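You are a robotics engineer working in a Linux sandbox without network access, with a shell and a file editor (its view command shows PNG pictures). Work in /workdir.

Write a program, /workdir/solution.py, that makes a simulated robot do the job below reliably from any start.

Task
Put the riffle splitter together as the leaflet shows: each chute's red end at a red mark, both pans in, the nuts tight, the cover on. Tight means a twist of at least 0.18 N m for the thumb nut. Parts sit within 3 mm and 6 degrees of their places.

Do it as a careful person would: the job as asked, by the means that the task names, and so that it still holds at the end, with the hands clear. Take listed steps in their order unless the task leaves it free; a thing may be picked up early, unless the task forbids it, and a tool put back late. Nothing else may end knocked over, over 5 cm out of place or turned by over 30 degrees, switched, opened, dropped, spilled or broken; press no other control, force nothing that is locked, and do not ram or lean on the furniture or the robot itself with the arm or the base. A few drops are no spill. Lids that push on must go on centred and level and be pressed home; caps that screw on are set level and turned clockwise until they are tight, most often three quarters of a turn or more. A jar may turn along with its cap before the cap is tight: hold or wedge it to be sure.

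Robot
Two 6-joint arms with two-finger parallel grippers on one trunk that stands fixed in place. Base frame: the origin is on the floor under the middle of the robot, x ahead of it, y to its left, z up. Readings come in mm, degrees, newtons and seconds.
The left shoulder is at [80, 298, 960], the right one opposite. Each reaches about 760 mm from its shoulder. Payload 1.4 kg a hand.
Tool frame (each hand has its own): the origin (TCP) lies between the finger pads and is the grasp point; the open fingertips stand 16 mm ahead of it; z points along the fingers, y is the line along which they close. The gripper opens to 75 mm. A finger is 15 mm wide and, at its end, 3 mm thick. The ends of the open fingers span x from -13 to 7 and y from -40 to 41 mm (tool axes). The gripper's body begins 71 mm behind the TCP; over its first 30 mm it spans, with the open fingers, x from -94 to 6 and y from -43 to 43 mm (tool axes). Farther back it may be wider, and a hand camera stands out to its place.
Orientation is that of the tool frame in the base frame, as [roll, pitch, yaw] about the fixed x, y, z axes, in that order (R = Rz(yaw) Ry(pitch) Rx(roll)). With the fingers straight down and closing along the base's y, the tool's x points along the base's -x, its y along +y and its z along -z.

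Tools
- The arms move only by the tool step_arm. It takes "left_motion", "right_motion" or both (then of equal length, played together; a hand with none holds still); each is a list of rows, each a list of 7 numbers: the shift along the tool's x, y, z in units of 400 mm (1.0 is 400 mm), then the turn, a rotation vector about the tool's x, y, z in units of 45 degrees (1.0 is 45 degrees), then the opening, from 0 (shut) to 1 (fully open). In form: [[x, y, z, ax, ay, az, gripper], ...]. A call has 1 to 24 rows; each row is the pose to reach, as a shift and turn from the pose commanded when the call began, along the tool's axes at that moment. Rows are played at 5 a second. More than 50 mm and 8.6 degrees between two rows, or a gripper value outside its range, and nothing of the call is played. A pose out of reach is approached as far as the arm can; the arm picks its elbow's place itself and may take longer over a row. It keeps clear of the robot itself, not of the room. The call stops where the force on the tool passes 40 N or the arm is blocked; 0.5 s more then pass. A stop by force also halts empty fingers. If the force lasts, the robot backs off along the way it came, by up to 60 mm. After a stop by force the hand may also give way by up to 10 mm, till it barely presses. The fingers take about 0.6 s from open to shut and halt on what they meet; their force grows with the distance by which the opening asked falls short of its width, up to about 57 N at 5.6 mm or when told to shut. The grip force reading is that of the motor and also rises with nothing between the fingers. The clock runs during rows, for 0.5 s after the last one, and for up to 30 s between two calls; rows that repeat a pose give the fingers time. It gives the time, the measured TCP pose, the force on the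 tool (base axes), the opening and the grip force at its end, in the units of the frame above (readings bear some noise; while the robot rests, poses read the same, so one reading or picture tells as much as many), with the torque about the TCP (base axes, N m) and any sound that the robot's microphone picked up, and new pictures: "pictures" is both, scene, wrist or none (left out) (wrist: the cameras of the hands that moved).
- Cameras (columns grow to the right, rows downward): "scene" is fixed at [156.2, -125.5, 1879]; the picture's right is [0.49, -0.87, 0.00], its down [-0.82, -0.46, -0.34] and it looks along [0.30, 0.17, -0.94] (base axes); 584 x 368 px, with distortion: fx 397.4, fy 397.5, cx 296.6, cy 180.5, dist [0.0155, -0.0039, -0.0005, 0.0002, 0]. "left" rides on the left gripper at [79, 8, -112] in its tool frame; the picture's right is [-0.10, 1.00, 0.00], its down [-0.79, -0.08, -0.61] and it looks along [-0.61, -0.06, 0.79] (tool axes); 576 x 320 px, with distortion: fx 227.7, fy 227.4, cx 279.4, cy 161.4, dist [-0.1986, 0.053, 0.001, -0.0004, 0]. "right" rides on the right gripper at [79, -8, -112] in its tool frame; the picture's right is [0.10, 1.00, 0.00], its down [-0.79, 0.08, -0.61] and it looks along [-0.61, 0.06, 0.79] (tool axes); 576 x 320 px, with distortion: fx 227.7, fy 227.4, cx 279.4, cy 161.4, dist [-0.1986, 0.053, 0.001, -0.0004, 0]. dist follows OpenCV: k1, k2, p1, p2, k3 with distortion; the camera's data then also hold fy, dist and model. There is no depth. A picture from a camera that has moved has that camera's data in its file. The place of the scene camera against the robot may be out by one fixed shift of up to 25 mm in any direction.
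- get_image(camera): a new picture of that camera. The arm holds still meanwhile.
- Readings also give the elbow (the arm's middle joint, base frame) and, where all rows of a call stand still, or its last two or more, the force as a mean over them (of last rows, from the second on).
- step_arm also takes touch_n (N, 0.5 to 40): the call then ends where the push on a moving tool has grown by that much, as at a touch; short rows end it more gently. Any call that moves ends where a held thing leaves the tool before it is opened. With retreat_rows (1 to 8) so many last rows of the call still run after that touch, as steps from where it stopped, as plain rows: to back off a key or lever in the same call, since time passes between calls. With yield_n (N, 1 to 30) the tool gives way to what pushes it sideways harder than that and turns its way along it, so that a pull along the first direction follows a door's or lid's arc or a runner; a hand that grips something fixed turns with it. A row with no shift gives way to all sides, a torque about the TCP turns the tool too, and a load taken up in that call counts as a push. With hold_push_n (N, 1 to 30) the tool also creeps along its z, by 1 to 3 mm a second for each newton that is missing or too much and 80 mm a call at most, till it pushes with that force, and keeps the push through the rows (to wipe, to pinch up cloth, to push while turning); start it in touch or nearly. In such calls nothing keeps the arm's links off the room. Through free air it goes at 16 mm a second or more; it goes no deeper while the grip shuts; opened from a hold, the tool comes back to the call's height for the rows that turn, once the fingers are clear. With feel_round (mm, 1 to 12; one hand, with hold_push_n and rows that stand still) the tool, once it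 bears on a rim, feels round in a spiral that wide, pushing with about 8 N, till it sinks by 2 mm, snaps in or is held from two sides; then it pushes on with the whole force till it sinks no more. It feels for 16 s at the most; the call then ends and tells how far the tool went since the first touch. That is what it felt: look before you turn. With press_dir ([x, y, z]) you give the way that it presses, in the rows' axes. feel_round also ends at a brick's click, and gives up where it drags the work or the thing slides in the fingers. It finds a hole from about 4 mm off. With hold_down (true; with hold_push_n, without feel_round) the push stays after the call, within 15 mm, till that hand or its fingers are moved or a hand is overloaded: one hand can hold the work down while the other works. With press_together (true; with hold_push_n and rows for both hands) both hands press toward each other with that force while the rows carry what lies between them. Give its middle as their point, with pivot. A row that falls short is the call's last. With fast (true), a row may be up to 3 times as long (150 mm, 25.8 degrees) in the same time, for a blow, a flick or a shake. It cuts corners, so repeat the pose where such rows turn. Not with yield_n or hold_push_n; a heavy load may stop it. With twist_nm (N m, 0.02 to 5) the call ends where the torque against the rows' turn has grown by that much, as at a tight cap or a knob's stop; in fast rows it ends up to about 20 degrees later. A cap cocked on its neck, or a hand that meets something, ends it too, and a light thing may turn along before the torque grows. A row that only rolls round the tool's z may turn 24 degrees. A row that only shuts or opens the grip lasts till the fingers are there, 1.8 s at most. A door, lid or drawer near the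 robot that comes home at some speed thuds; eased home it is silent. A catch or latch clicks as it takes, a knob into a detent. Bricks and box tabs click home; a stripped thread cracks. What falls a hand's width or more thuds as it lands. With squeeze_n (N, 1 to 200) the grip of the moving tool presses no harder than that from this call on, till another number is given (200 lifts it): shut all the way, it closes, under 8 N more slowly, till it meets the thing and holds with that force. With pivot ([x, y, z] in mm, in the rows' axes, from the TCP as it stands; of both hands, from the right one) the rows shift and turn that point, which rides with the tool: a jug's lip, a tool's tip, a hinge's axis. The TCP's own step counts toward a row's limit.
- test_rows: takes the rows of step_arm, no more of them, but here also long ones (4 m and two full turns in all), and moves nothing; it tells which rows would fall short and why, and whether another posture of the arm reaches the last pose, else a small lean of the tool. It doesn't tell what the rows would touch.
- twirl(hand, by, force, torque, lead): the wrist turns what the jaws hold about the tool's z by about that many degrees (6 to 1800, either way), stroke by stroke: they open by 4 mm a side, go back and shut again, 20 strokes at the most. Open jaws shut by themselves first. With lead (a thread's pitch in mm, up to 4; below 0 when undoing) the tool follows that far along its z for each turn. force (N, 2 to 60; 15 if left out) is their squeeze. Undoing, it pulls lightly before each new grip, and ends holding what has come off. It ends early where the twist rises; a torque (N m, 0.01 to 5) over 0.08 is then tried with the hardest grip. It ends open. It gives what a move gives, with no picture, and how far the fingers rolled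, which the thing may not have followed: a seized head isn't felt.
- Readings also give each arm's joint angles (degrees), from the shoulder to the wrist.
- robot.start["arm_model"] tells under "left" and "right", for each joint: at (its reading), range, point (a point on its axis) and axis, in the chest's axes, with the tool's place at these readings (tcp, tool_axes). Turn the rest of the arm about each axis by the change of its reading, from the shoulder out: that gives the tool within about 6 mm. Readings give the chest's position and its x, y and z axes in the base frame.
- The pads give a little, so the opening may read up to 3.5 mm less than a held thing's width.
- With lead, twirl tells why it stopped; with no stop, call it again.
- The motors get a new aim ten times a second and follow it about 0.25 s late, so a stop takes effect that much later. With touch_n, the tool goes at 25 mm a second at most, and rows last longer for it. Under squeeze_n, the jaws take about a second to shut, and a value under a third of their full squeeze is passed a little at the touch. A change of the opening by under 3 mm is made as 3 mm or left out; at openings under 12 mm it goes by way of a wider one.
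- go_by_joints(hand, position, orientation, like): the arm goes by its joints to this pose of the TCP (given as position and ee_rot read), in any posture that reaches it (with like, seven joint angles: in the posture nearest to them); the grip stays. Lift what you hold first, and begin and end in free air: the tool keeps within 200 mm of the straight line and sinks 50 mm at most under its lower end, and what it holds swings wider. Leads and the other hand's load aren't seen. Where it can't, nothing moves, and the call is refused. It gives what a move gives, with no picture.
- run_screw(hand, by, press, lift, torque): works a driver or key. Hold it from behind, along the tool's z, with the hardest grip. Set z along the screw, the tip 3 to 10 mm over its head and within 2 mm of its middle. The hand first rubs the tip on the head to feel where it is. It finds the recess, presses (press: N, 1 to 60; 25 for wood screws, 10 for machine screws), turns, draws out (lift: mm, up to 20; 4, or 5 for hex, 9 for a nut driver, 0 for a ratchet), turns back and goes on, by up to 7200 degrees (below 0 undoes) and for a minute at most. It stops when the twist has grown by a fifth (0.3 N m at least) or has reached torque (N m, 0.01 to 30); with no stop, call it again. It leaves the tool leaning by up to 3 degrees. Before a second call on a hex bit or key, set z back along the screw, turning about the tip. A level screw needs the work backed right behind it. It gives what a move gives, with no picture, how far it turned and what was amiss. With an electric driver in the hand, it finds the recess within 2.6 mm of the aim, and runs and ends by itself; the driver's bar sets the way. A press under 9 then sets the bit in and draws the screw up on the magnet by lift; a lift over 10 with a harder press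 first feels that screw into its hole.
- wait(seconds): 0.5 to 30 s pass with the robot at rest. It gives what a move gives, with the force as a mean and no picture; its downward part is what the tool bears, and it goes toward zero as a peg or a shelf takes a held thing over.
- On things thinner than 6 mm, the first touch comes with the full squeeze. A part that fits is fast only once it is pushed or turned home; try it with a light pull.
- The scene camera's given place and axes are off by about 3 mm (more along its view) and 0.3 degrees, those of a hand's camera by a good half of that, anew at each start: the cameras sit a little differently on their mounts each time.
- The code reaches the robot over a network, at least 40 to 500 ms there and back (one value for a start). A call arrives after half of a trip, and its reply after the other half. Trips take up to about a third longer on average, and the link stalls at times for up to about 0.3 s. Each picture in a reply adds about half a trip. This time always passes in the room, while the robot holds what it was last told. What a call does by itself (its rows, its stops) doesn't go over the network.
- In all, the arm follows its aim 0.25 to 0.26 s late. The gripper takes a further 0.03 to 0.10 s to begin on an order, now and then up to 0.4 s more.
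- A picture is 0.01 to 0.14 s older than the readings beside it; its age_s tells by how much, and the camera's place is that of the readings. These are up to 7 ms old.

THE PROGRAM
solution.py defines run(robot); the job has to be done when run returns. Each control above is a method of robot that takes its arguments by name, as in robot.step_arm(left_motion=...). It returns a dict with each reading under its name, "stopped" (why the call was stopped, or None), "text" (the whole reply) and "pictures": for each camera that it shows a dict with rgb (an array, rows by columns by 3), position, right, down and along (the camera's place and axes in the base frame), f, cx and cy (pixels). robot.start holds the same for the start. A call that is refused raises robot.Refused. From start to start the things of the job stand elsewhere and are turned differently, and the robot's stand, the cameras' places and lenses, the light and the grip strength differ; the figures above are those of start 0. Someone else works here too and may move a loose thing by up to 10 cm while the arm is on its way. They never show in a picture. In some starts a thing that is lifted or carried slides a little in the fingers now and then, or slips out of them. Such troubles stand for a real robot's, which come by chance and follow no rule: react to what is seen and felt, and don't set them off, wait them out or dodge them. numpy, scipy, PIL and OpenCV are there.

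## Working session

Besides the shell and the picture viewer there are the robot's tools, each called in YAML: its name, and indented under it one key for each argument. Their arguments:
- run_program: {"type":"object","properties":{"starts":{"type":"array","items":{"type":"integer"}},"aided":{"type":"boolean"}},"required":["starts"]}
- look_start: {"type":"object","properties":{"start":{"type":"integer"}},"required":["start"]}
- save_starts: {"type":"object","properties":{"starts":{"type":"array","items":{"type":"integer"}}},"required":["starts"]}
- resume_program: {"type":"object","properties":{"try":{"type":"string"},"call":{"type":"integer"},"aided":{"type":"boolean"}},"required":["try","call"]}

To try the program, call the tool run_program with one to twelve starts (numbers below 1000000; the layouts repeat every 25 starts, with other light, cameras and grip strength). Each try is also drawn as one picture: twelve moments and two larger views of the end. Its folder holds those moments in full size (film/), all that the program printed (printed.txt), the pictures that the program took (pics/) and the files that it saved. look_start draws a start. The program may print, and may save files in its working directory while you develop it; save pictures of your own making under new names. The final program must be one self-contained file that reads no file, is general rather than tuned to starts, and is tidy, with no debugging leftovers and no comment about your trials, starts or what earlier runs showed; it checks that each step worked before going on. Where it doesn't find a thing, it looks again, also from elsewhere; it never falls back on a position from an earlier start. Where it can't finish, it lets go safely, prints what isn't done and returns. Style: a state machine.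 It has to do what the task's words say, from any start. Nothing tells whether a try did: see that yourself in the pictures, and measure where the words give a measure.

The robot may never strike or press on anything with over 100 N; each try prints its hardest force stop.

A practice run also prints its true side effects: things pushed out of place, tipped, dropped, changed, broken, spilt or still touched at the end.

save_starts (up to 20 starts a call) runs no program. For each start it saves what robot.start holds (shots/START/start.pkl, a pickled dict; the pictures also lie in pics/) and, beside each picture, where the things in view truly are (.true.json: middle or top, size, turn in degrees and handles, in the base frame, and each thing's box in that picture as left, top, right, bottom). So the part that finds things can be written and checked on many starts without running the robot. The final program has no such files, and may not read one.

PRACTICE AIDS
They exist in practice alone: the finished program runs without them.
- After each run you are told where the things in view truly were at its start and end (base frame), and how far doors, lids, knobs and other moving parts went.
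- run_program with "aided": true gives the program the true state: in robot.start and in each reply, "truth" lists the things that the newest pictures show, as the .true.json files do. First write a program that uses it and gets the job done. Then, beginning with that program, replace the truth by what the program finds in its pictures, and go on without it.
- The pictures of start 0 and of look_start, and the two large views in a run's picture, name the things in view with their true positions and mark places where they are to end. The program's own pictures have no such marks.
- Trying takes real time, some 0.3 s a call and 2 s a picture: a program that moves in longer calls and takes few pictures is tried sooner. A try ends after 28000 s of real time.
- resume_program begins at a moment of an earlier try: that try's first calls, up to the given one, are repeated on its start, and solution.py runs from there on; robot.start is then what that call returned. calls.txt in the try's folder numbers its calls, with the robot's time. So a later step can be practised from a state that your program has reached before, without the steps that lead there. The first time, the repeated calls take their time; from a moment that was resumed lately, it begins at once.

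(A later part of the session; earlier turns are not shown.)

```bash
cd /workdir && cat src/m_job.py
```

```text
# ---------------------------------------------------------------- the job as a state machine

State = Enum('State', 'SURVEY SEARCH EXAMINE CHOOSE TAKE SET_DOWN FIT PUSH CHECK TIGHTEN INSPECT RECOVER FINISH')
MOST_STEPS, MOST_TROUBLES = 450, 30
CONVINCING = dict(chute=(8, .33), pan=(30, .75), hopper=(8, .5), nut=(8, .4), cover=(20, .68))     # edge points, share that matches
PAN_STOPS = ((1, 0), *product((1, -1), (20, 45, PAN_SHORT)))                                       # where a pan may stick on its way in


class Job(Hands):
    """Each state is a method that does one step and returns the next state."""

    def __init__(self, robot):
        super().__init__(robot)
        self.steps, self.move, self.short_pan, self.inspected = [], None, None, True
        self.tight, self.examined, self.failures, self.troubles = set(), set(), Counter(), []

    def run(self):
        state = State.SURVEY
        for _ in range(MOST_STEPS):
            if state is State.FINISH or len(self.troubles) >= MOST_TROUBLES:
                break
            note('==', state.name)  # DEV
            dump_job(self, state)  # DEV
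            try:
                state = getattr(self, 'do_' + state.name.lower())()
            except (Trouble, self.robot.Refused) as trouble:
                note('TROUBLE', trouble)  # DEV
                self.troubles.append(str(trouble))
                state = State.RECOVER
        note('== FINISH')  # DEV
        self.do_finish()

    # -- the state of the work

    def occupant(self, seat):
        return next((part for part in self.belief.parts if part.seat is seat), None)

    def open_seats(self):
        """The empty seats of the first step that is not complete."""
        return next(filter(None, ([seat for seat in step if not self.occupant(seat)] for step in self.steps)), [])

    def slack_nuts(self):
        return [nut for nut in self.parts('nut') if nut.seat and nut not in self.tight]

    def tumbled(self):
        """The chutes of which it is not yet known which way up they lie."""
        return [part for part in self.belief.parts if part.shape is SHAPES['toppled'] and not part.holder and part not in self.examined]

    def places(self, kind, part=None):
        """The poses in the seats of a kind that hold no other part, each with its seat."""
        return [(seat, pose) for step in self.steps for seat in step if seat.kind == kind and self.occupant(seat) in (None, part)
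                for pose in seat.poses]

    def nearest(self, part):
        """The seat that a part on the frame is nearest to, its pose there, and the way from that to the part."""
        return min(((seat, pose, gap(pose, part.pose)) for seat, pose in self.places(part.kind, part)),
                   key=lambda option: np.linalg.norm(option[2]))

    def in_place(self, part):
        _, pose, offset = self.nearest(part)
        note('  seat', _.name, offset.round(1), part.shown, part.match, round(lift(part.shape, part.pose) - pose[2, 3], 1))  # DEV
        truth(self, part)  # DEV
        if part.kind == 'nut':
            return np.abs(offset[:2]).max() < 3 and offset[2] < 3.5
        if part.kind in ('pan', 'cover'):                       # once these are down, the rim round them holds them in place
            return np.all(np.abs(offset) < (4.5, 5, 3.5, 4, 5, 4)) and lift(part.shape, part.pose) < pose[2, 3] + 5
        return np.all(np.abs(offset) < (2.8 if self.failures[part] else 2.4, 3, 2.5, 4, 5, 4))

    def short(self, part):
        """Whether this is a pan that has its front in its bay, but not yet its rear."""
        offset, front = np.abs(self.nearest(part)[2]), min(apply(part.pose, np.outer((1, -1), PAN_END * EY)), key=lambda end: end[2])
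        return (part.kind == 'pan' and offset[0] < 6 and offset[1] > 2 and offset[2] > 2 and offset[3:].max() < 10
                and front[2] < RIM_TOP - 2 and front[1] * part.pose[1, 3] < 0)

    def settled(self, part):
        """Whether the last picture shows clearly that a part lies in a seat, or can be pushed into one."""
        shown, match = CONVINCING[part.kind]
        return part.shown >= shown and part.match > match and (self.in_place(part) or self.short(part))

    def last_arm(self):
        return min(self.arms, key=lambda arm: (arm.picture is None, arm.parked))

    def planner(self):
        return Planner(self.arms, self.frame, self.bench, self.failures)

    # -- the states

    def do_survey(self):
        self.survey()
        self.steps = self.steps or leaflet_steps(self.label_votes > 0)
        return State.SEARCH if self.missing() else State.CHOOSE

    def do_search(self):
        """Looks for missing parts: where one was lost, and then all over the bench."""
        self.wary(True)
        while self.lost:
            arm, kind, pose = self.lost.pop()
            self.retrieve(arm, kind, pose, [pose for _, pose in self.places(kind)])
        for arm in sorted(self.arms, key=lambda arm: (arm.sign > 0) != bool({'chute', 'pan'} & set(self.missing()))):
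            self.sweep(arm, SIDE_VIEWS[::-1], toppled=True)
        self.wary(False)
        note('missing', self.missing())  # DEV
        return State.CHOOSE

    def do_examine(self):
        chute = self.tumbled()[0]
        self.examined.add(chute)
        self.examine(chute, OPEN - 0.1 * self.failures['look', chute])
        self.failures['look', chute] += 1
        return State.CHOOSE

    def do_choose(self):
        seats, self.move = self.open_seats(), None
        if not any(arm.load() for arm in self.arms):
            if self.unchecked:
                return State.CHECK
            if self.tumbled():
                return State.EXAMINE
            if any(self.failures['turn', nut] < 4 for nut in self.slack_nuts()):
                return State.TIGHTEN
            if not self.inspected and (not seats or seats[0].kind == 'hopper'):
                return State.INSPECT
        if not seats:
            return State.FINISH
        spare = self.steps[1] if seats[0] in self.steps[0] else []
        self.move = move = self.planner().next_move(seats, spare)
        if not move:
            self.troubles.append('no way to fill the seat of the %s' % seats[0].name)
            self.failures['plans'] += 1
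            self.unchecked = [part for part in self.belief.parts if part.holder is self.frame and not part.seat]
            return State.SEARCH if self.failures['plans'] < 4 else State.FINISH
        note('MOVE', move.part.kind, move.part.where()[:3, 3].round(), move.arm.side, 'to', move.seat.name if move.seat else move.goal[:2, 3].round(), 'cost', round(move.cost, 1), 'lean', round(np.degrees(np.arcsin(-move.grip.pose[2, 0]))), 'along', move.along)  # DEV
        return State.TAKE if not move.arm.load() else State.FIT if move.seat else State.SET_DOWN

    def do_take(self):
        self.failures['since the take'] = 0
        self.examined.discard(self.move.part)
        self.take(self.move.part, self.move.arm, self.move.grip)
        return State.FIT if self.move.seat else State.SET_DOWN

    def do_set_down(self):
        self.failures[self.move.part, self.move.arm, id(self.move.grip)] += 0.5
        self.set_down(self.move)
        return State.CHOOSE

    def do_fit(self):
        getattr(self, 'fit_' + self.move.part.kind)(self.move)
        self.inspected = False
        return State.CHECK

    def do_check(self):
        """Looks, if need be from more sides, whether a part on the frame has come to rest in a seat."""
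        part, arm = self.unchecked.pop(), self.last_arm()
        part.seat, view, goal = None, self.look(arm), self.nearest(part)[1]
        others = [pan_pose(goal, end, y=along, slope=pan_slope(along)) for end, along in PAN_STOPS if part.kind == 'pan']
        if not self.settled(part):
            self.use(arm)
            for pose in self.viewpoints(arm, part, view)[:3]:
                arm.travel(pose, 0, look=True)
                part.unsettle(spread(1, 1, 2, 1, 1, 1))
                self.refit(part, self.look(arm), arm, spread(3, 3, 9, 5, 7, 3), CONVINCING[part.kind][1] + 0.1, others)
                if self.settled(part):
                    break
        if part.match < 0.2:
            self.lose(part, arm)
        elif self.in_place(part) and (part.kind not in ('pan', 'cover') or self.settled(part) or self.failures[part] > 1):
            part.seat = self.nearest(part)[0]
            return State.CHOOSE
        elif self.short(part) and self.failures['push', part] < 3:
            self.short_pan = part
            return State.PUSH
        self.failures[part] += 1
        del self.failures['push', part]
        raise Trouble('the %s is not in its seat' % part.kind)

    def do_push(self):
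        pan = self.short_pan
        self.failures['push', pan] += 1
        goal, end = self.nearest(pan)[1], int(np.sign(pan.pose[1, 3]))
        push = self.planner().pushes(pan, goal, end, abs(pan.pose[1, 3]))
        if not push:
            raise Trouble('there is no room to push the pan')
        note('push', push.arm.side, push.cost, push.place[:3, 3])  # DEV
        self.push_pan(pan, goal, end, push)
        return State.CHECK

    def do_tighten(self):
        nut = min(self.slack_nuts(), key=lambda nut: self.failures['turn', nut])
        self.failures['turn', nut] += 1
        try:
            Wrench(self, nut).tighten()
        except Trouble:
            self.unchecked.append(nut)
            raise
        self.tight.add(nut)
        return State.CHOOSE

    def do_inspect(self):
        """Looks once more at the parts that lie loose in their seats: before the hopper hides the chutes, and at the end."""
        self.inspected, arm = True, self.last_arm()
        kinds = ('pan', 'chute' if self.open_seats() else 'cover')
        parts = [part for part in self.belief.parts if part.seat and part.kind in kinds]
        for part in parts:
            self.belief.loosen(part.index, spread(.5, .5, 1, .5, .5, .5))
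        self.use(arm)
        self.look_at_frame(arm, *FRAME_VIEWS[1])
        self.look(arm)
        self.unchecked += [part for part in parts if part.shown >= 20 and (part.match < DOUBTFUL[part.kind] / 2 or not self.in_place(part))]
        return State.CHOOSE

    def do_recover(self):
        """Gets the hands clear after a trouble, and notes what has been dropped and what has failed."""
        move, self.move = self.move, None
        if move:
            self.failures.update([move.part, move.seat and move.seat.name, 'since the take'])
            self.failures[move.part, move.arm, id(move.arm.grip if move.arm.load() else move.grip)] += 2
            if self.failures[move.part] > 3 and move.part.holder is None and move.part in self.belief.parts:
                self.lose(move.part, move.arm)
        for arm in self.arms:
            if arm.load():
                arm.fingers(0)
                if not arm.gripping():
                    self.lose(arm.load(), arm)
            elif arm.opening < 1 < arm.width:
                arm.fingers(arm.width + RELEASE)
            if not arm.parked and clearance(arm.pieces(arm.where(), arm.width), arm.obstacles(), 12) < 12:
                arm.rise(HOVER)
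        if not all(arm.fixed for arm in self.arms) or not self.steps:
            return State.SURVEY
        self.wary(False)
        return State.SEARCH if self.missing() and not any(arm.load() for arm in self.arms) else State.CHOOSE

    def do_finish(self):
        """Puts down what is held, takes the hands clear and tells what is not done."""
        for arm in 3 * self.arms:
            with suppress(Trouble, self.robot.Refused):
                if arm.load() and arm.gripping():
                    self.set_down(self.planner().put_away(arm.load()))
                arm.park()
        undone = ['the %s is not in place' % seat.name for step in self.steps or leaflet_steps(True) for seat in step if not self.occupant(seat)]
        undone += ['the %s is not tight' % nut.seat.name for nut in self.slack_nuts()]
        reason = self.troubles[-1] if self.troubles else 'too many steps'
        print('Not done: %s. Last trouble: %s.' % ('; '.join(undone), reason) if undone else 'The splitter is assembled.')


def run(robot):
    Job(robot).run()
```

```bash
cd /workdir && cat src/f_find.py src/j_eyes.py
```

```text
# ---------------------------------------------------------------- finding things
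# Pictures are laid onto a grid on the bench top. A part shows there by the outline of its top.

CELL, CORNER, CELLS = 2.0, np.array([100.0, -850.0]), (425, 850)
GROUND = np.c_[np.indices(CELLS).reshape(2, -1).T * CELL + CORNER, np.zeros(np.prod(CELLS))]
ON_BENCH, TUMBLED = spread(2.5, 2.5, .1, .1, .1, 3), spread(3, 3, 1.5, 2.5, 2.5, 4)
GREY_SHARE = dict(chute=0.33, nut=0.68, pan=0.88, hopper=0.85, cover=0.92)     # of a part's pixels, at the least
RED_SHARE = 0.42
OPEN = 1.5                                                                     # the least openness of a chute's open top
DOUBTFUL = dict(chute=0.3, nut=0.3, pan=0.72, hopper=0.4, cover=0.55)          # shares of a part's edge points that match

# A way to rest: the part's pose under the middle of its top, that top's outline and height, the materials
# that may show at the point anchor of the top, and the turns to try. Points in a plane are complex numbers.
Rest = namedtuple('Rest', 'pose outline height materials anchor yaws')


def oblong(x, y):
    """Points on a rectangle, and the doubled angles of their normals."""
    t, u = (np.linspace(-0.85, 0.85, int(np.clip(size / 4, 2, 8))) for size in (x, y))
    return np.r_[t * x + 1j * y, t * x - 1j * y, 1j * u * y + x, 1j * u * y - x], np.repeat([-1, 1], [2 * len(t), 2 * len(u)])


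def circle(radius):
    ring = np.exp(2j * np.pi * np.arange(16) / 16)
    return radius * ring, ring ** 2


def lying(kind, turned, step=5):
    """The rest of a box-like part that has been turned over."""
    corners = apply(turned, [SHAPES[kind].low, SHAPES[kind].high])
    x, y, z = np.abs(corners[1] - corners[0]) / 2
    return Rest(shift(*(z * EZ - corners.mean(0))) @ turned, oblong(x, y), 2 * z, (STEEL, BLACK), 0, np.arange(0, 360, step))


HALF_TURN = np.arange(-90, 90, 2.5)
UPRIGHT = dict(chute=Rest(SAME, oblong(25.5, 6.5), 50, (RED,), 22, np.arange(0, 360, 5)),
               pan=Rest(SAME, oblong(29, 86.4), 42, (STEEL, BLACK), 0, HALF_TURN),
               hopper=Rest(SAME, oblong(45, 93), 46, (STEEL, BLACK), 45, np.arange(0, 360, 2.5)),
               cover=Rest(SAME, oblong(47, 95), 9.5, (STEEL, BLACK), 0, HALF_TURN),
               nut=Rest(SAME, circle(13), 14, (BLACK,), 0, [0]))
TOPPLED = dict(chute=[lying('chute', turned) for turned in (rx(90), ry(90), ry(-90))],
               pan=[lying('pan', turned, 2.5) for turned in (ry(90), rx(180))], hopper=[], cover=[], nut=[])


class Overview:
    """A picture as seen from straight above: the material in each cell, and the direction of its edges."""

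    def __init__(self, view, camera):
        self.eye = camera[:3, 3]
        seen = apply(inv(camera), GROUND)
        far = np.linalg.norm(seen, axis=1)
        pixels = view.project(seen).clip(-9, 1e4).reshape(*CELLS, 2)
        steep = (seen[:, 2] > 0.5 * far) & (self.eye[2] > 0.42 * far)
        self.materials = view.material_at(pixels) * (steep.reshape(CELLS) & view.open_at(pixels))
        colours = np.log(view.sample(cv2.GaussianBlur(view.rgb, (0, 0), 0.6), pixels) + 8)
        slope = sum(way * cv2.Sobel(colours, -1, *order, scale=1 / 8) for way, order in ((1, (0, 1)), (1j, (1, 0))))
        field = np.mean(slope * slope, axis=2) * (self.materials != NOTHING)
        field /= np.abs(field) + 0.03 ** 2
        self.field = cv2.GaussianBlur(field.real, (0, 0), 0.7) + 1j * cv2.GaussianBlur(field.imag, (0, 0), 0.7)

    def outlines(self, rest, cells, level):
        """Poses of a part that has its anchor in one of these cells, best outline first, each with its score."""
        scale = self.eye[2] / (self.eye[2] - rest.height - level)
        points, normals = rest.outline
        scores = []
        for spin in np.exp(1j * np.radians(rest.yaws)):
            offsets = (points - rest.anchor) * spin * scale / CELL
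            offsets = (offsets.real.round() * CELLS[1] + offsets.imag.round()).astype(int)
            found = self.field.take(cells[:, None] + offsets, mode='clip') * np.conj(normals * spin ** 2).astype(np.complex64)
            scores.append((found.real - 0.5 * np.abs(found.imag)).clip(-0.1).mean(1))
        scores, places = np.array(scores), self.eye[:2] + (GROUND[cells, :2] - self.eye[:2]) / scale
        while scores.size and scores.max() > (0.3 if len(rest.yaws) > 1 else 0.42):
            i, j = np.unravel_index(scores.argmax(), scores.shape)
            yield scores[i, j], flat(*places[j], level, rest.yaws[i]) @ shift(-rest.anchor) @ rest.pose
            scores[np.ix_(np.abs(wrap(np.array(rest.yaws) - rest.yaws[i])) < 12, np.linalg.norm(places - places[j], axis=1) < 12)] = 0


def largest_patch(mask, closing):
    """Centre, half sizes and turn of the rectangle round the largest patch of cells; the turn is within 45 degrees."""
    mask = cv2.morphologyEx(mask.astype(np.uint8), cv2.MORPH_OPEN, np.ones((3, 3)))
    count, labels, stats, _ = cv2.connectedComponentsWithStats(cv2.morphologyEx(mask, cv2.MORPH_CLOSE, np.ones((closing, closing))))
    if count < 2:
        return None
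    points = GROUND[labels.ravel() == 1 + stats[1:, cv2.CC_STAT_AREA].argmax(), :2]
    centre, size, angle = cv2.minAreaRect(points.astype(np.float32))
    yaw = wrap(angle, 90)
    return flat(*centre, 0, yaw), np.array(size if abs(wrap(angle - yaw, 180)) < 45 else size[::-1]) / 2


class Bench:
    """The bench top as far as it has been seen; walls are taken to stand behind it and at its right end."""

    def __init__(self):
        self.seen, self.bare = np.zeros(CELLS), np.zeros(CELLS)
        self.pose, self.half = SAME, np.zeros(2)

    def add(self, overview):
        self.seen += overview.materials != NOTHING
        self.bare += overview.materials == BENCH
        self.pose, self.half = largest_patch(self.bare > 0.4 * self.seen, 9) or (self.pose, self.half)

    def inside(self, points):
        """How far each point lies from the nearest edge."""
        return (self.half - np.abs(apply(inv(self.pose), points)[..., :2])).min(-1)

    def walls(self):
        s, (x, y) = Shape(5000), self.half
        s.box((x, x + 200), (-y - 200, y + 900), (0, 900), NOTHING, False)
        s.box((-x - 900, x), (-y - 200, -y), (0, 900), NOTHING, False)
        return s, self.pose

    def leaflet(self, frame):
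        """The leaflet, whose foot hides the bench behind the frame."""
        xs, ys = np.linspace(5, 100, 14), np.linspace(-200, 200, 28)
        outside, inside = (np.vstack([corners_of(-k * np.array([3, 9]), ys, (0,)),
                                      corners_of(xs, np.outer((1, -1), 211 + k * np.array([3, 9])).ravel(), (0,))]) for k in (1, -1))
        points, signs = np.vstack([outside, inside]), np.repeat([1, -1], len(inside))
        places = apply(frame, corners_of(np.arange(100, 260, 2), np.arange(-150, 150, 4), (0,)))
        best = []
        for yaw in yaw_of(self.pose) + np.arange(-9, 9.1, 1.5):
            cells = (((places[:, None] + apply(rz(yaw), points))[..., :2] - CORNER) / CELL).round().astype(int)
            scores = (self.bare > 0).take(cells @ (CELLS[1], 1), mode='clip') @ signs
            best.append((scores.max(), *places[scores.argmax()], yaw))
        return SHAPES['leaflet'], flat(*max(best)[1:])


def backing(part, view, camera):
    """For each colour of a part that is in view, its support as a multiple of what is convincing."""
    return {colour: share / (RED_SHARE if colour == RED else GREY_SHARE[part.kind])
            for colour, share in part.support(view, camera).items()}


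def plausible(part, view, camera):
    shares = backing(part, view, camera)
    return min(shares.values(), default=0) > 0.6 and (RED in shares or part.shape is not SHAPES['chute'])


def tell_corner(chute, view, camera, votes):
    """Turns a toppled chute so that its red corner is where red has shown, or else where the cameras have not seen.

    There is a vote for each quarter turn from its present pose; the new votes are returned.
    """
    poses = [chute.pose @ shift(z=25) @ ry(90 * quarter) @ shift(z=-25) for quarter in range(4)]
    around = corners_of(np.arange(13, 32, 2), (-6, 0, 6), np.arange(38, 57, 2))
    for quarter, chute.pose in enumerate(poses):
        if RED in chute.support(view, camera):
            red = view.material_at(view.project(apply(inv(camera) @ chute.pose, around))[None]) == RED
            votes[quarter] += 1 if red.mean() > 0.04 else -0.5
    chute.put(None, poses[votes.argmax()], 0)
    chute.unsettle(TUMBLED / 4)
    return np.roll(votes, -votes.argmax())


def openness(belief, view, camera, pose):
    """How clearly a chute at pose shows an open top, by its thin rims or by an uneven look; None if that top is not in view."""
    points, normals, kinds = Part(belief, 'chute', pose, None).edges(view, camera)
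    rims, local = kinds == RIDGE, inv(camera) @ pose
    if rims.sum() < 12:
        return None
    tries = (view.project(apply(local, points[rims] + y * EY)) for y in (-2, -1, 0, 1, 2))
    shown = max(np.mean(view.find_edges(pixels, normals[rims], kinds[rims], np.ones(len(pixels)), True)[1] > 0.08) for pixels in tries)
    inside = view.project(apply(local, corners_of(np.linspace(-21, 15, 19), np.linspace(-4, 4, 5), (50,))))
    dark, bright = np.percentile(view.sample(view.light, inside[view.open_at(inside)][None]).mean(-1) + 5, (6, 94))
    return shown / 0.8 + np.log(bright / dark) / 1.2


def guesses(belief, bench, camera, overview, rest, level):
    """Scored poses for a part that rests in this way on something level, where nothing known accounts for the picture."""
    lattice = np.zeros(CELLS, bool)
    step = len(rest.materials)
    lattice[::step, ::step] = True
    fitting = np.isin(overview.materials, rest.materials)
    hidden = (overview.materials == NOTHING) & (cv2.dilate(fitting.astype(np.uint8), np.ones((31, 31))) > 0)
    cells = np.flatnonzero(lattice & (fitting | hidden & (np.abs(rest.outline[0]).max() > 60)))
    scale = 1 - (rest.height + level) / overview.eye[2]
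    cells = cells[bench.inside(overview.eye + (GROUND[cells] - overview.eye) * scale) > -10]
    if tilt_of(rest.pose) > 45:                         # the grey floor beyond the bench's edge might pass for a toppled part
        cells = cells[bench.inside(GROUND[cells]) > 0]
    expected = belief.cast(camera, unit(apply(inv(camera), GROUND[cells])), belief.parts)[1]
    return overview.outlines(rest, cells[~np.isin(expected, rest.materials)], level)


def prove(belief, view, limb, kind, pose, cov, least):
    """Adds and returns a part near pose, if its edges match at least that well and its colours do not speak against it."""
    saved = belief.save()
    part = belief.add(kind, pose, cov)
    belief.observe(view, limb, [part])
    shares = backing(part, view, limb.camera()[0])
    note('try', kind, pose[:3, 3].round(), part.shown, round(part.match, 2), round(least, 2), np.array(list(shares.values())), round(tilt_of(pose)))  # DEV
    if kind == 'chute' and RED not in shares:           # a toppled chute may turn its red away, and then has to show all the better
        borne_out = part.shape is SHAPES['toppled'] and part.match > 0.68 and shares.get(STEEL, 0) > 1.5
    else:
        borne_out = min(shares.values(), default=2) > 1
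    if borne_out and part.match > least and part.shown >= (20 if tilt_of(pose) > 45 else 10):
        return part
    belief.restore(saved)


def detect(belief, bench, view, limb, overview, kind, rests, level=0.0):
    """Adds the parts of a kind that the picture shows and that are not yet known; returns them."""
    camera, added = limb.camera()[0], []
    options = [(*guess, rest) for rest in rests
               for guess in islice(guesses(belief, bench, camera, overview, rest, level), 6 * COUNTS[kind] + 4)]
    for score, pose, rest in sorted(options, key=lambda option: -option[0]):
        others = belief.walls[1:] + [(part.shape, part.where()) for part in belief.parts]
        if sum(part.kind == kind for part in belief.parts) == COUNTS[kind]:
            break
        if clearance([(SHAPES[kind], shift(z=1) @ pose)], others, 0) > -3 and plausible(Part(belief, kind, pose, None), view, camera):
            doubt = about(inv(rest.pose), ON_BENCH if rest is UPRIGHT[kind] else TUMBLED)
            added.append(prove(belief, view, limb, kind, pose, doubt, max(0.4, 0.9 - score, DOUBTFUL[kind])))
    return list(filter(None, added))


# ---------------------------------------------------------------- looking about

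RESTING = spread(.5, .5, .05, .05, .05, .5)
FRAME_VIEWS = (((-126, 90, 175), -15, 8), ((-82, 114, 150), -45, 16), ((-118, -10, 130), 0, 16))     # aim, yaw, lean
SECOND_LOOKS = ((0, 8), (-40, 20), (40, 20), (-60, 30))                                               # yaw, lean
SIDE_VIEWS = (((-130, 240), 0, 0), ((170, 330), 0, 24), ((-60, 390), 15, 0), ((30, 420), 30, 8), ((90, 220), -30, 16),
              ((-130, 400), 0, 0), ((-120, 60), -30, 0), ((200, 430), 15, 32), ((100, 60), -30, 24))


def slab(height):
    s = Shape(5000)
    s.box((0, 1200), (-1000, 1000), (-1, height), NOTHING, False)
    return s, SAME


class Eyes:
    """Keeps the belief in step with what the cameras show."""

    def __init__(self, robot):
        self.robot, self.belief, self.bench = robot, Belief(BENCH_HEIGHT), Bench()
        self.arms = [Arm(robot, self.belief, side) for side in ('left', 'right')]
        self.frame, self.label_votes, self.losses = None, 0.0, Counter()
        self.unchecked, self.lost = [], []          # parts let go on the frame; parts that are not where they were

    def parts(self, kind):
        return [part for part in self.belief.parts if part.kind == kind]

    def missing(self):
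        return [kind for kind, count in COUNTS.items() if len(self.parts(kind)) < count]

    def use(self, arm):
        """Clears the way for this arm."""
        for other in self.arms:
            if other is not arm:
                other.park()

    def wary(self, unknown):
        """While things are unknown the hands keep well above the bench."""
        self.belief.unknown = [slab(60)] * unknown

    def chart(self, arm, view):
        self.bench.add(Overview(view, arm.camera()[0]))
        self.belief.walls = [self.bench.walls(), self.bench.leaflet(self.frame.pose)]

    def agreement(self, arm, view, saved, doubt):
        """Fits a saved state to a picture, with more doubt about the arm's joints; gives the share of edge points that match."""
        self.belief.restore(saved)
        self.belief.loosen(arm.index[DRIFT], spread(*[doubt] * 6))
        self.belief.observe(view, arm, self.belief.parts, 6 if doubt else 4)
        shown, matches = np.array([(part.shown, part.match) for part in self.belief.parts]).T
        return np.average(matches, weights=shown) if shown.sum() > 100 else 1.0

    def look(self, arm):
        view, saved = arm.view(), self.belief.save()
        plain = self.agreement(arm, view, saved, 0)
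        if plain < 0.42 and self.agreement(arm, view, saved, 1.2) < plain + 0.15:
            self.agreement(arm, view, saved, 0)
        if plain < 0.42: note('  relock', round(plain, 2), [(p.kind, p.shown, round(p.match, 2)) for p in self.belief.parts if p.shown > 30])  # DEV
        snap(self.belief, view, arm, FOUND[0], sys._getframe(1).f_code.co_name)  # DEV
        return view

    def look_at(self, arm, point, yaw, lean, distance):
        arm.travel(arm.viewpoint(point, yaw, lean, distance), 0, look=True)
        return self.look(arm)

    def look_at_frame(self, arm, aim, yaw, lean):
        arm.travel(arm.viewpoint(self.frame.pose[:3, 3] + np.multiply(aim, (1, arm.sign, 1)), yaw * arm.sign, lean, 40), 0, look=True)

    def viewpoints(self, arm, part, view):
        """Poses from which to look at a part on the frame, those that show most of it first."""
        aim = part.where()[:3, 3] + (0, 0.6 * arm.sign * part.shape.high[1], part.shape.high[2])
        poses = (arm.viewpoint(aim, yaw * arm.sign, lean, 60) for yaw, lean in SECOND_LOOKS)
        return sorted({pose.tobytes(): pose for pose in poses}.values(), key=lambda pose: -len(part.edges(view, pose @ arm.mount())[0]))

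    def refit(self, part, view, arm, doubt, enough, others=()):
        """Fits a part that matches badly anew, from farther off and from other poses; keeps what is clearly better."""
        start = self.belief.save()
        best, least, few = (start, part.match, part.shown), max(part.match + 0.4 * (1 - enough), 0.45), 0.6 * part.shown
        for pose in [part.pose, *others] if part.match < enough and part.shown >= 8 else ():
            self.belief.restore(start)
            part.pose = pose
            part.unsettle(doubt)
            self.belief.observe(view, arm, [part], 6)
            note('  refit', part.kind, best[2], best[1], part.shown, part.match)  # DEV
            if part.match > least and part.shown > few:
                best, least = (self.belief.save(), part.match, part.shown), part.match + 0.05
        self.belief.restore(best[0])
        part.match, part.shown = best[1:]

    def lose(self, part, arm):
        note('LOST', part.kind, part.where()[:3, 3])  # DEV
        self.lost.append((arm, part.kind, part.where()))
        self.losses[part.kind] += 1
        self.belief.parts.remove(part)

    def fallen(self, kind, pose):
        """Where a part ends if it falls straight down from pose."""
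        others = [(part.shape, part.where()) for part in self.belief.parts if not isinstance(part.holder, Limb)]
        while (room := clearance([(SHAPES[kind], pose)], others)) > 1.5:
            pose = shift(z=-room) @ pose
        return pose

    def retrieve(self, arm, kind, pose, seats):
        """Looks for a part round the pose where it was lost: on the bench, in the seats below, and on what lies below."""
        below = self.fallen(kind, pose)
        seats = [self.frame.where() @ seat for seat in seats]
        options = sorted((seat for seat in seats if np.linalg.norm((seat - pose)[:2, 3]) < 20),
                         key=lambda seat: np.linalg.norm(gap(pose, seat)))[:2] + [below] * bool(below[2, 3] > 5)
        self.use(arm)
        for yaw, lean in SECOND_LOOKS[:3]:
            if kind not in self.missing():
                break
            view = self.look_at(arm, below[:3, 3], yaw, lean, 130)
            self.review(arm, view, toppled=True)
            for option in options:
                part = kind in self.missing() and prove(self.belief, view, arm, kind, option, spread(3, 3, 6, 4, 4, 3), 0.5)
                if part:
                    part.put(self.frame, part.pose, spread(1.5, 1.5, 2, 2, 2, 1.5))
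                    self.unchecked.append(part)

    def review(self, arm, view, toppled=False):
        """Looks for the missing parts in a picture, and anew for those that it does not bear out."""
        camera, doubtful = arm.camera()[0], {}
        for part in [part for part in self.belief.parts if part.holder is None and part.kind in COUNTS]:
            sight = camera[:3, 3] - apply(part.pose, part.shape.middle)
            red_counts = part.shape is not SHAPES['toppled'] and (unit(sight)[2] > 0.7 or part.match < 0.5)
            shares = [min(share, 1) for colour, share in backing(part, view, camera).items() if colour != RED or red_counts]
            telling = shares and part.shown >= 8 and (np.linalg.norm(sight) < 390 or max(shares) < 0.5)
            if telling and (min(shares) < 1 or part.shown > 18 and part.match < DOUBTFUL[part.kind]):
                doubtful[part] = np.mean(shares)
        self.belief.parts = [part for part in self.belief.parts if part not in doubtful]
        overview = Overview(view, camera) if self.missing() else None
        for rests in ({kind: [rest] for kind, rest in UPRIGHT.items()}, TOPPLED)[:1 + toppled]:
            for kind in self.missing():
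                for part in detect(self.belief, self.bench, view, arm, overview, kind, rests[kind]):
                    note('found', kind, part.pose[:3, 3].round(), round(yaw_of(part.pose)), round(tilt_of(part.pose)))  # DEV
                    part.unsettle(RESTING)
                    if kind == 'chute' and (toppled or self.losses[kind]):
                        part.shape = SHAPES['toppled']
        for part, share in doubtful.items():
            note('doubt', part.kind, part.pose[:2, 3], part.shown, part.match, share)  # DEV
            twin = next((new for new in self.parts(part.kind) if np.abs(gap(part.pose, new.where())).max() < 5), None)
            others = [(other.shape, other.where()) for other in self.belief.parts]
            if twin:
                self.belief.parts[self.belief.parts.index(twin)] = part
                part.pose, part.index, part.match = twin.pose, twin.index, twin.match
            elif share > 0.55 and part.kind in self.missing() and clearance([(part.shape, shift(z=3) @ part.pose)], others, 0) > -3:
                self.belief.parts.append(part)
            else:  # DEV
                note('GONE')  # DEV

    def spot_frame(self):
        """Finds the frame's blue plate roughly, from above or else from a hand."""
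        for camera in ('scene', 'scene', 'left', 'right'):
            picture = self.robot.get_image(camera=camera)['pictures'][camera]
            arm = next((arm for arm in self.arms if arm.side == camera), None)
            view = View(picture, arm.mount(), arm.width) if arm else View(picture)
            patch = largest_patch(Overview(view, shift(z=-self.belief.height - PLATE_TOP) @ camera_pose(picture)).materials == BLUE, 7)
            if patch and np.all(np.abs(patch[1] - (100, 150)) < (30, 45)):
                return self.belief.add('frame', patch[0], spread(20, 20, .05, .05, .05, 3))
            self.use(None)
        raise Trouble('the frame is not to be seen')

    def fix_frame(self, arm):
        """Looks at the frame from three sides, which also tells the arm's hidden errors."""
        self.use(arm)
        for aim in FRAME_VIEWS:
            self.look_at_frame(arm, *aim)
            view, saved = arm.view(), self.belief.save()
            self.belief.align(view, arm, self.frame)
            self.belief.observe(view, arm, self.belief.parts, 8)
            snap(self.belief, view, arm, FOUND[0], 'fix')  # DEV
            if self.frame.match < 0.5:
                self.belief.restore(saved)
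                continue
            if arm is self.arms[1]:
                self.chart(arm, view)
            label = view.project(apply(inv(arm.camera()[0]) @ self.frame.pose, corners_of((-80, -72, -64), (104, 112, 120), (PLATE_TOP,))))
            self.label_votes += np.float32([0, -1, 1, 0, 0, 0])[view.material_at(label[None])].sum()
            arm.fixed = True
        if not arm.fixed:
            raise Trouble('the %s camera does not make out the frame' % arm.side)

    def sweep(self, arm, views, least=0, toppled=False):
        """Looks over an arm's side of the bench, at least from so many places, until nothing is missing."""
        for count, (aim, yaw, lean) in enumerate(views):
            if count >= least and not self.missing():
                break
            self.use(arm)
            view = self.look_at(arm, self.frame.pose[:3, 3] + (aim[0], aim[1] * arm.sign, 0), yaw * arm.sign, lean, 150)
            if least:
                self.chart(arm, view)
            self.review(arm, view, toppled)

    def survey(self):
        self.wary(True)
        for arm in self.arms:
            if not arm.fixed and arm.width > 70:
                self.belief.observe(arm.view(), arm, [Fingers(arm, arm.width)])
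        self.frame = self.frame or self.spot_frame()
        for arm in self.arms:
            self.fix_frame(arm)
        for arm in self.arms[::-1]:
            self.sweep(arm, SIDE_VIEWS[:3], 3)
        self.wary(False)
```

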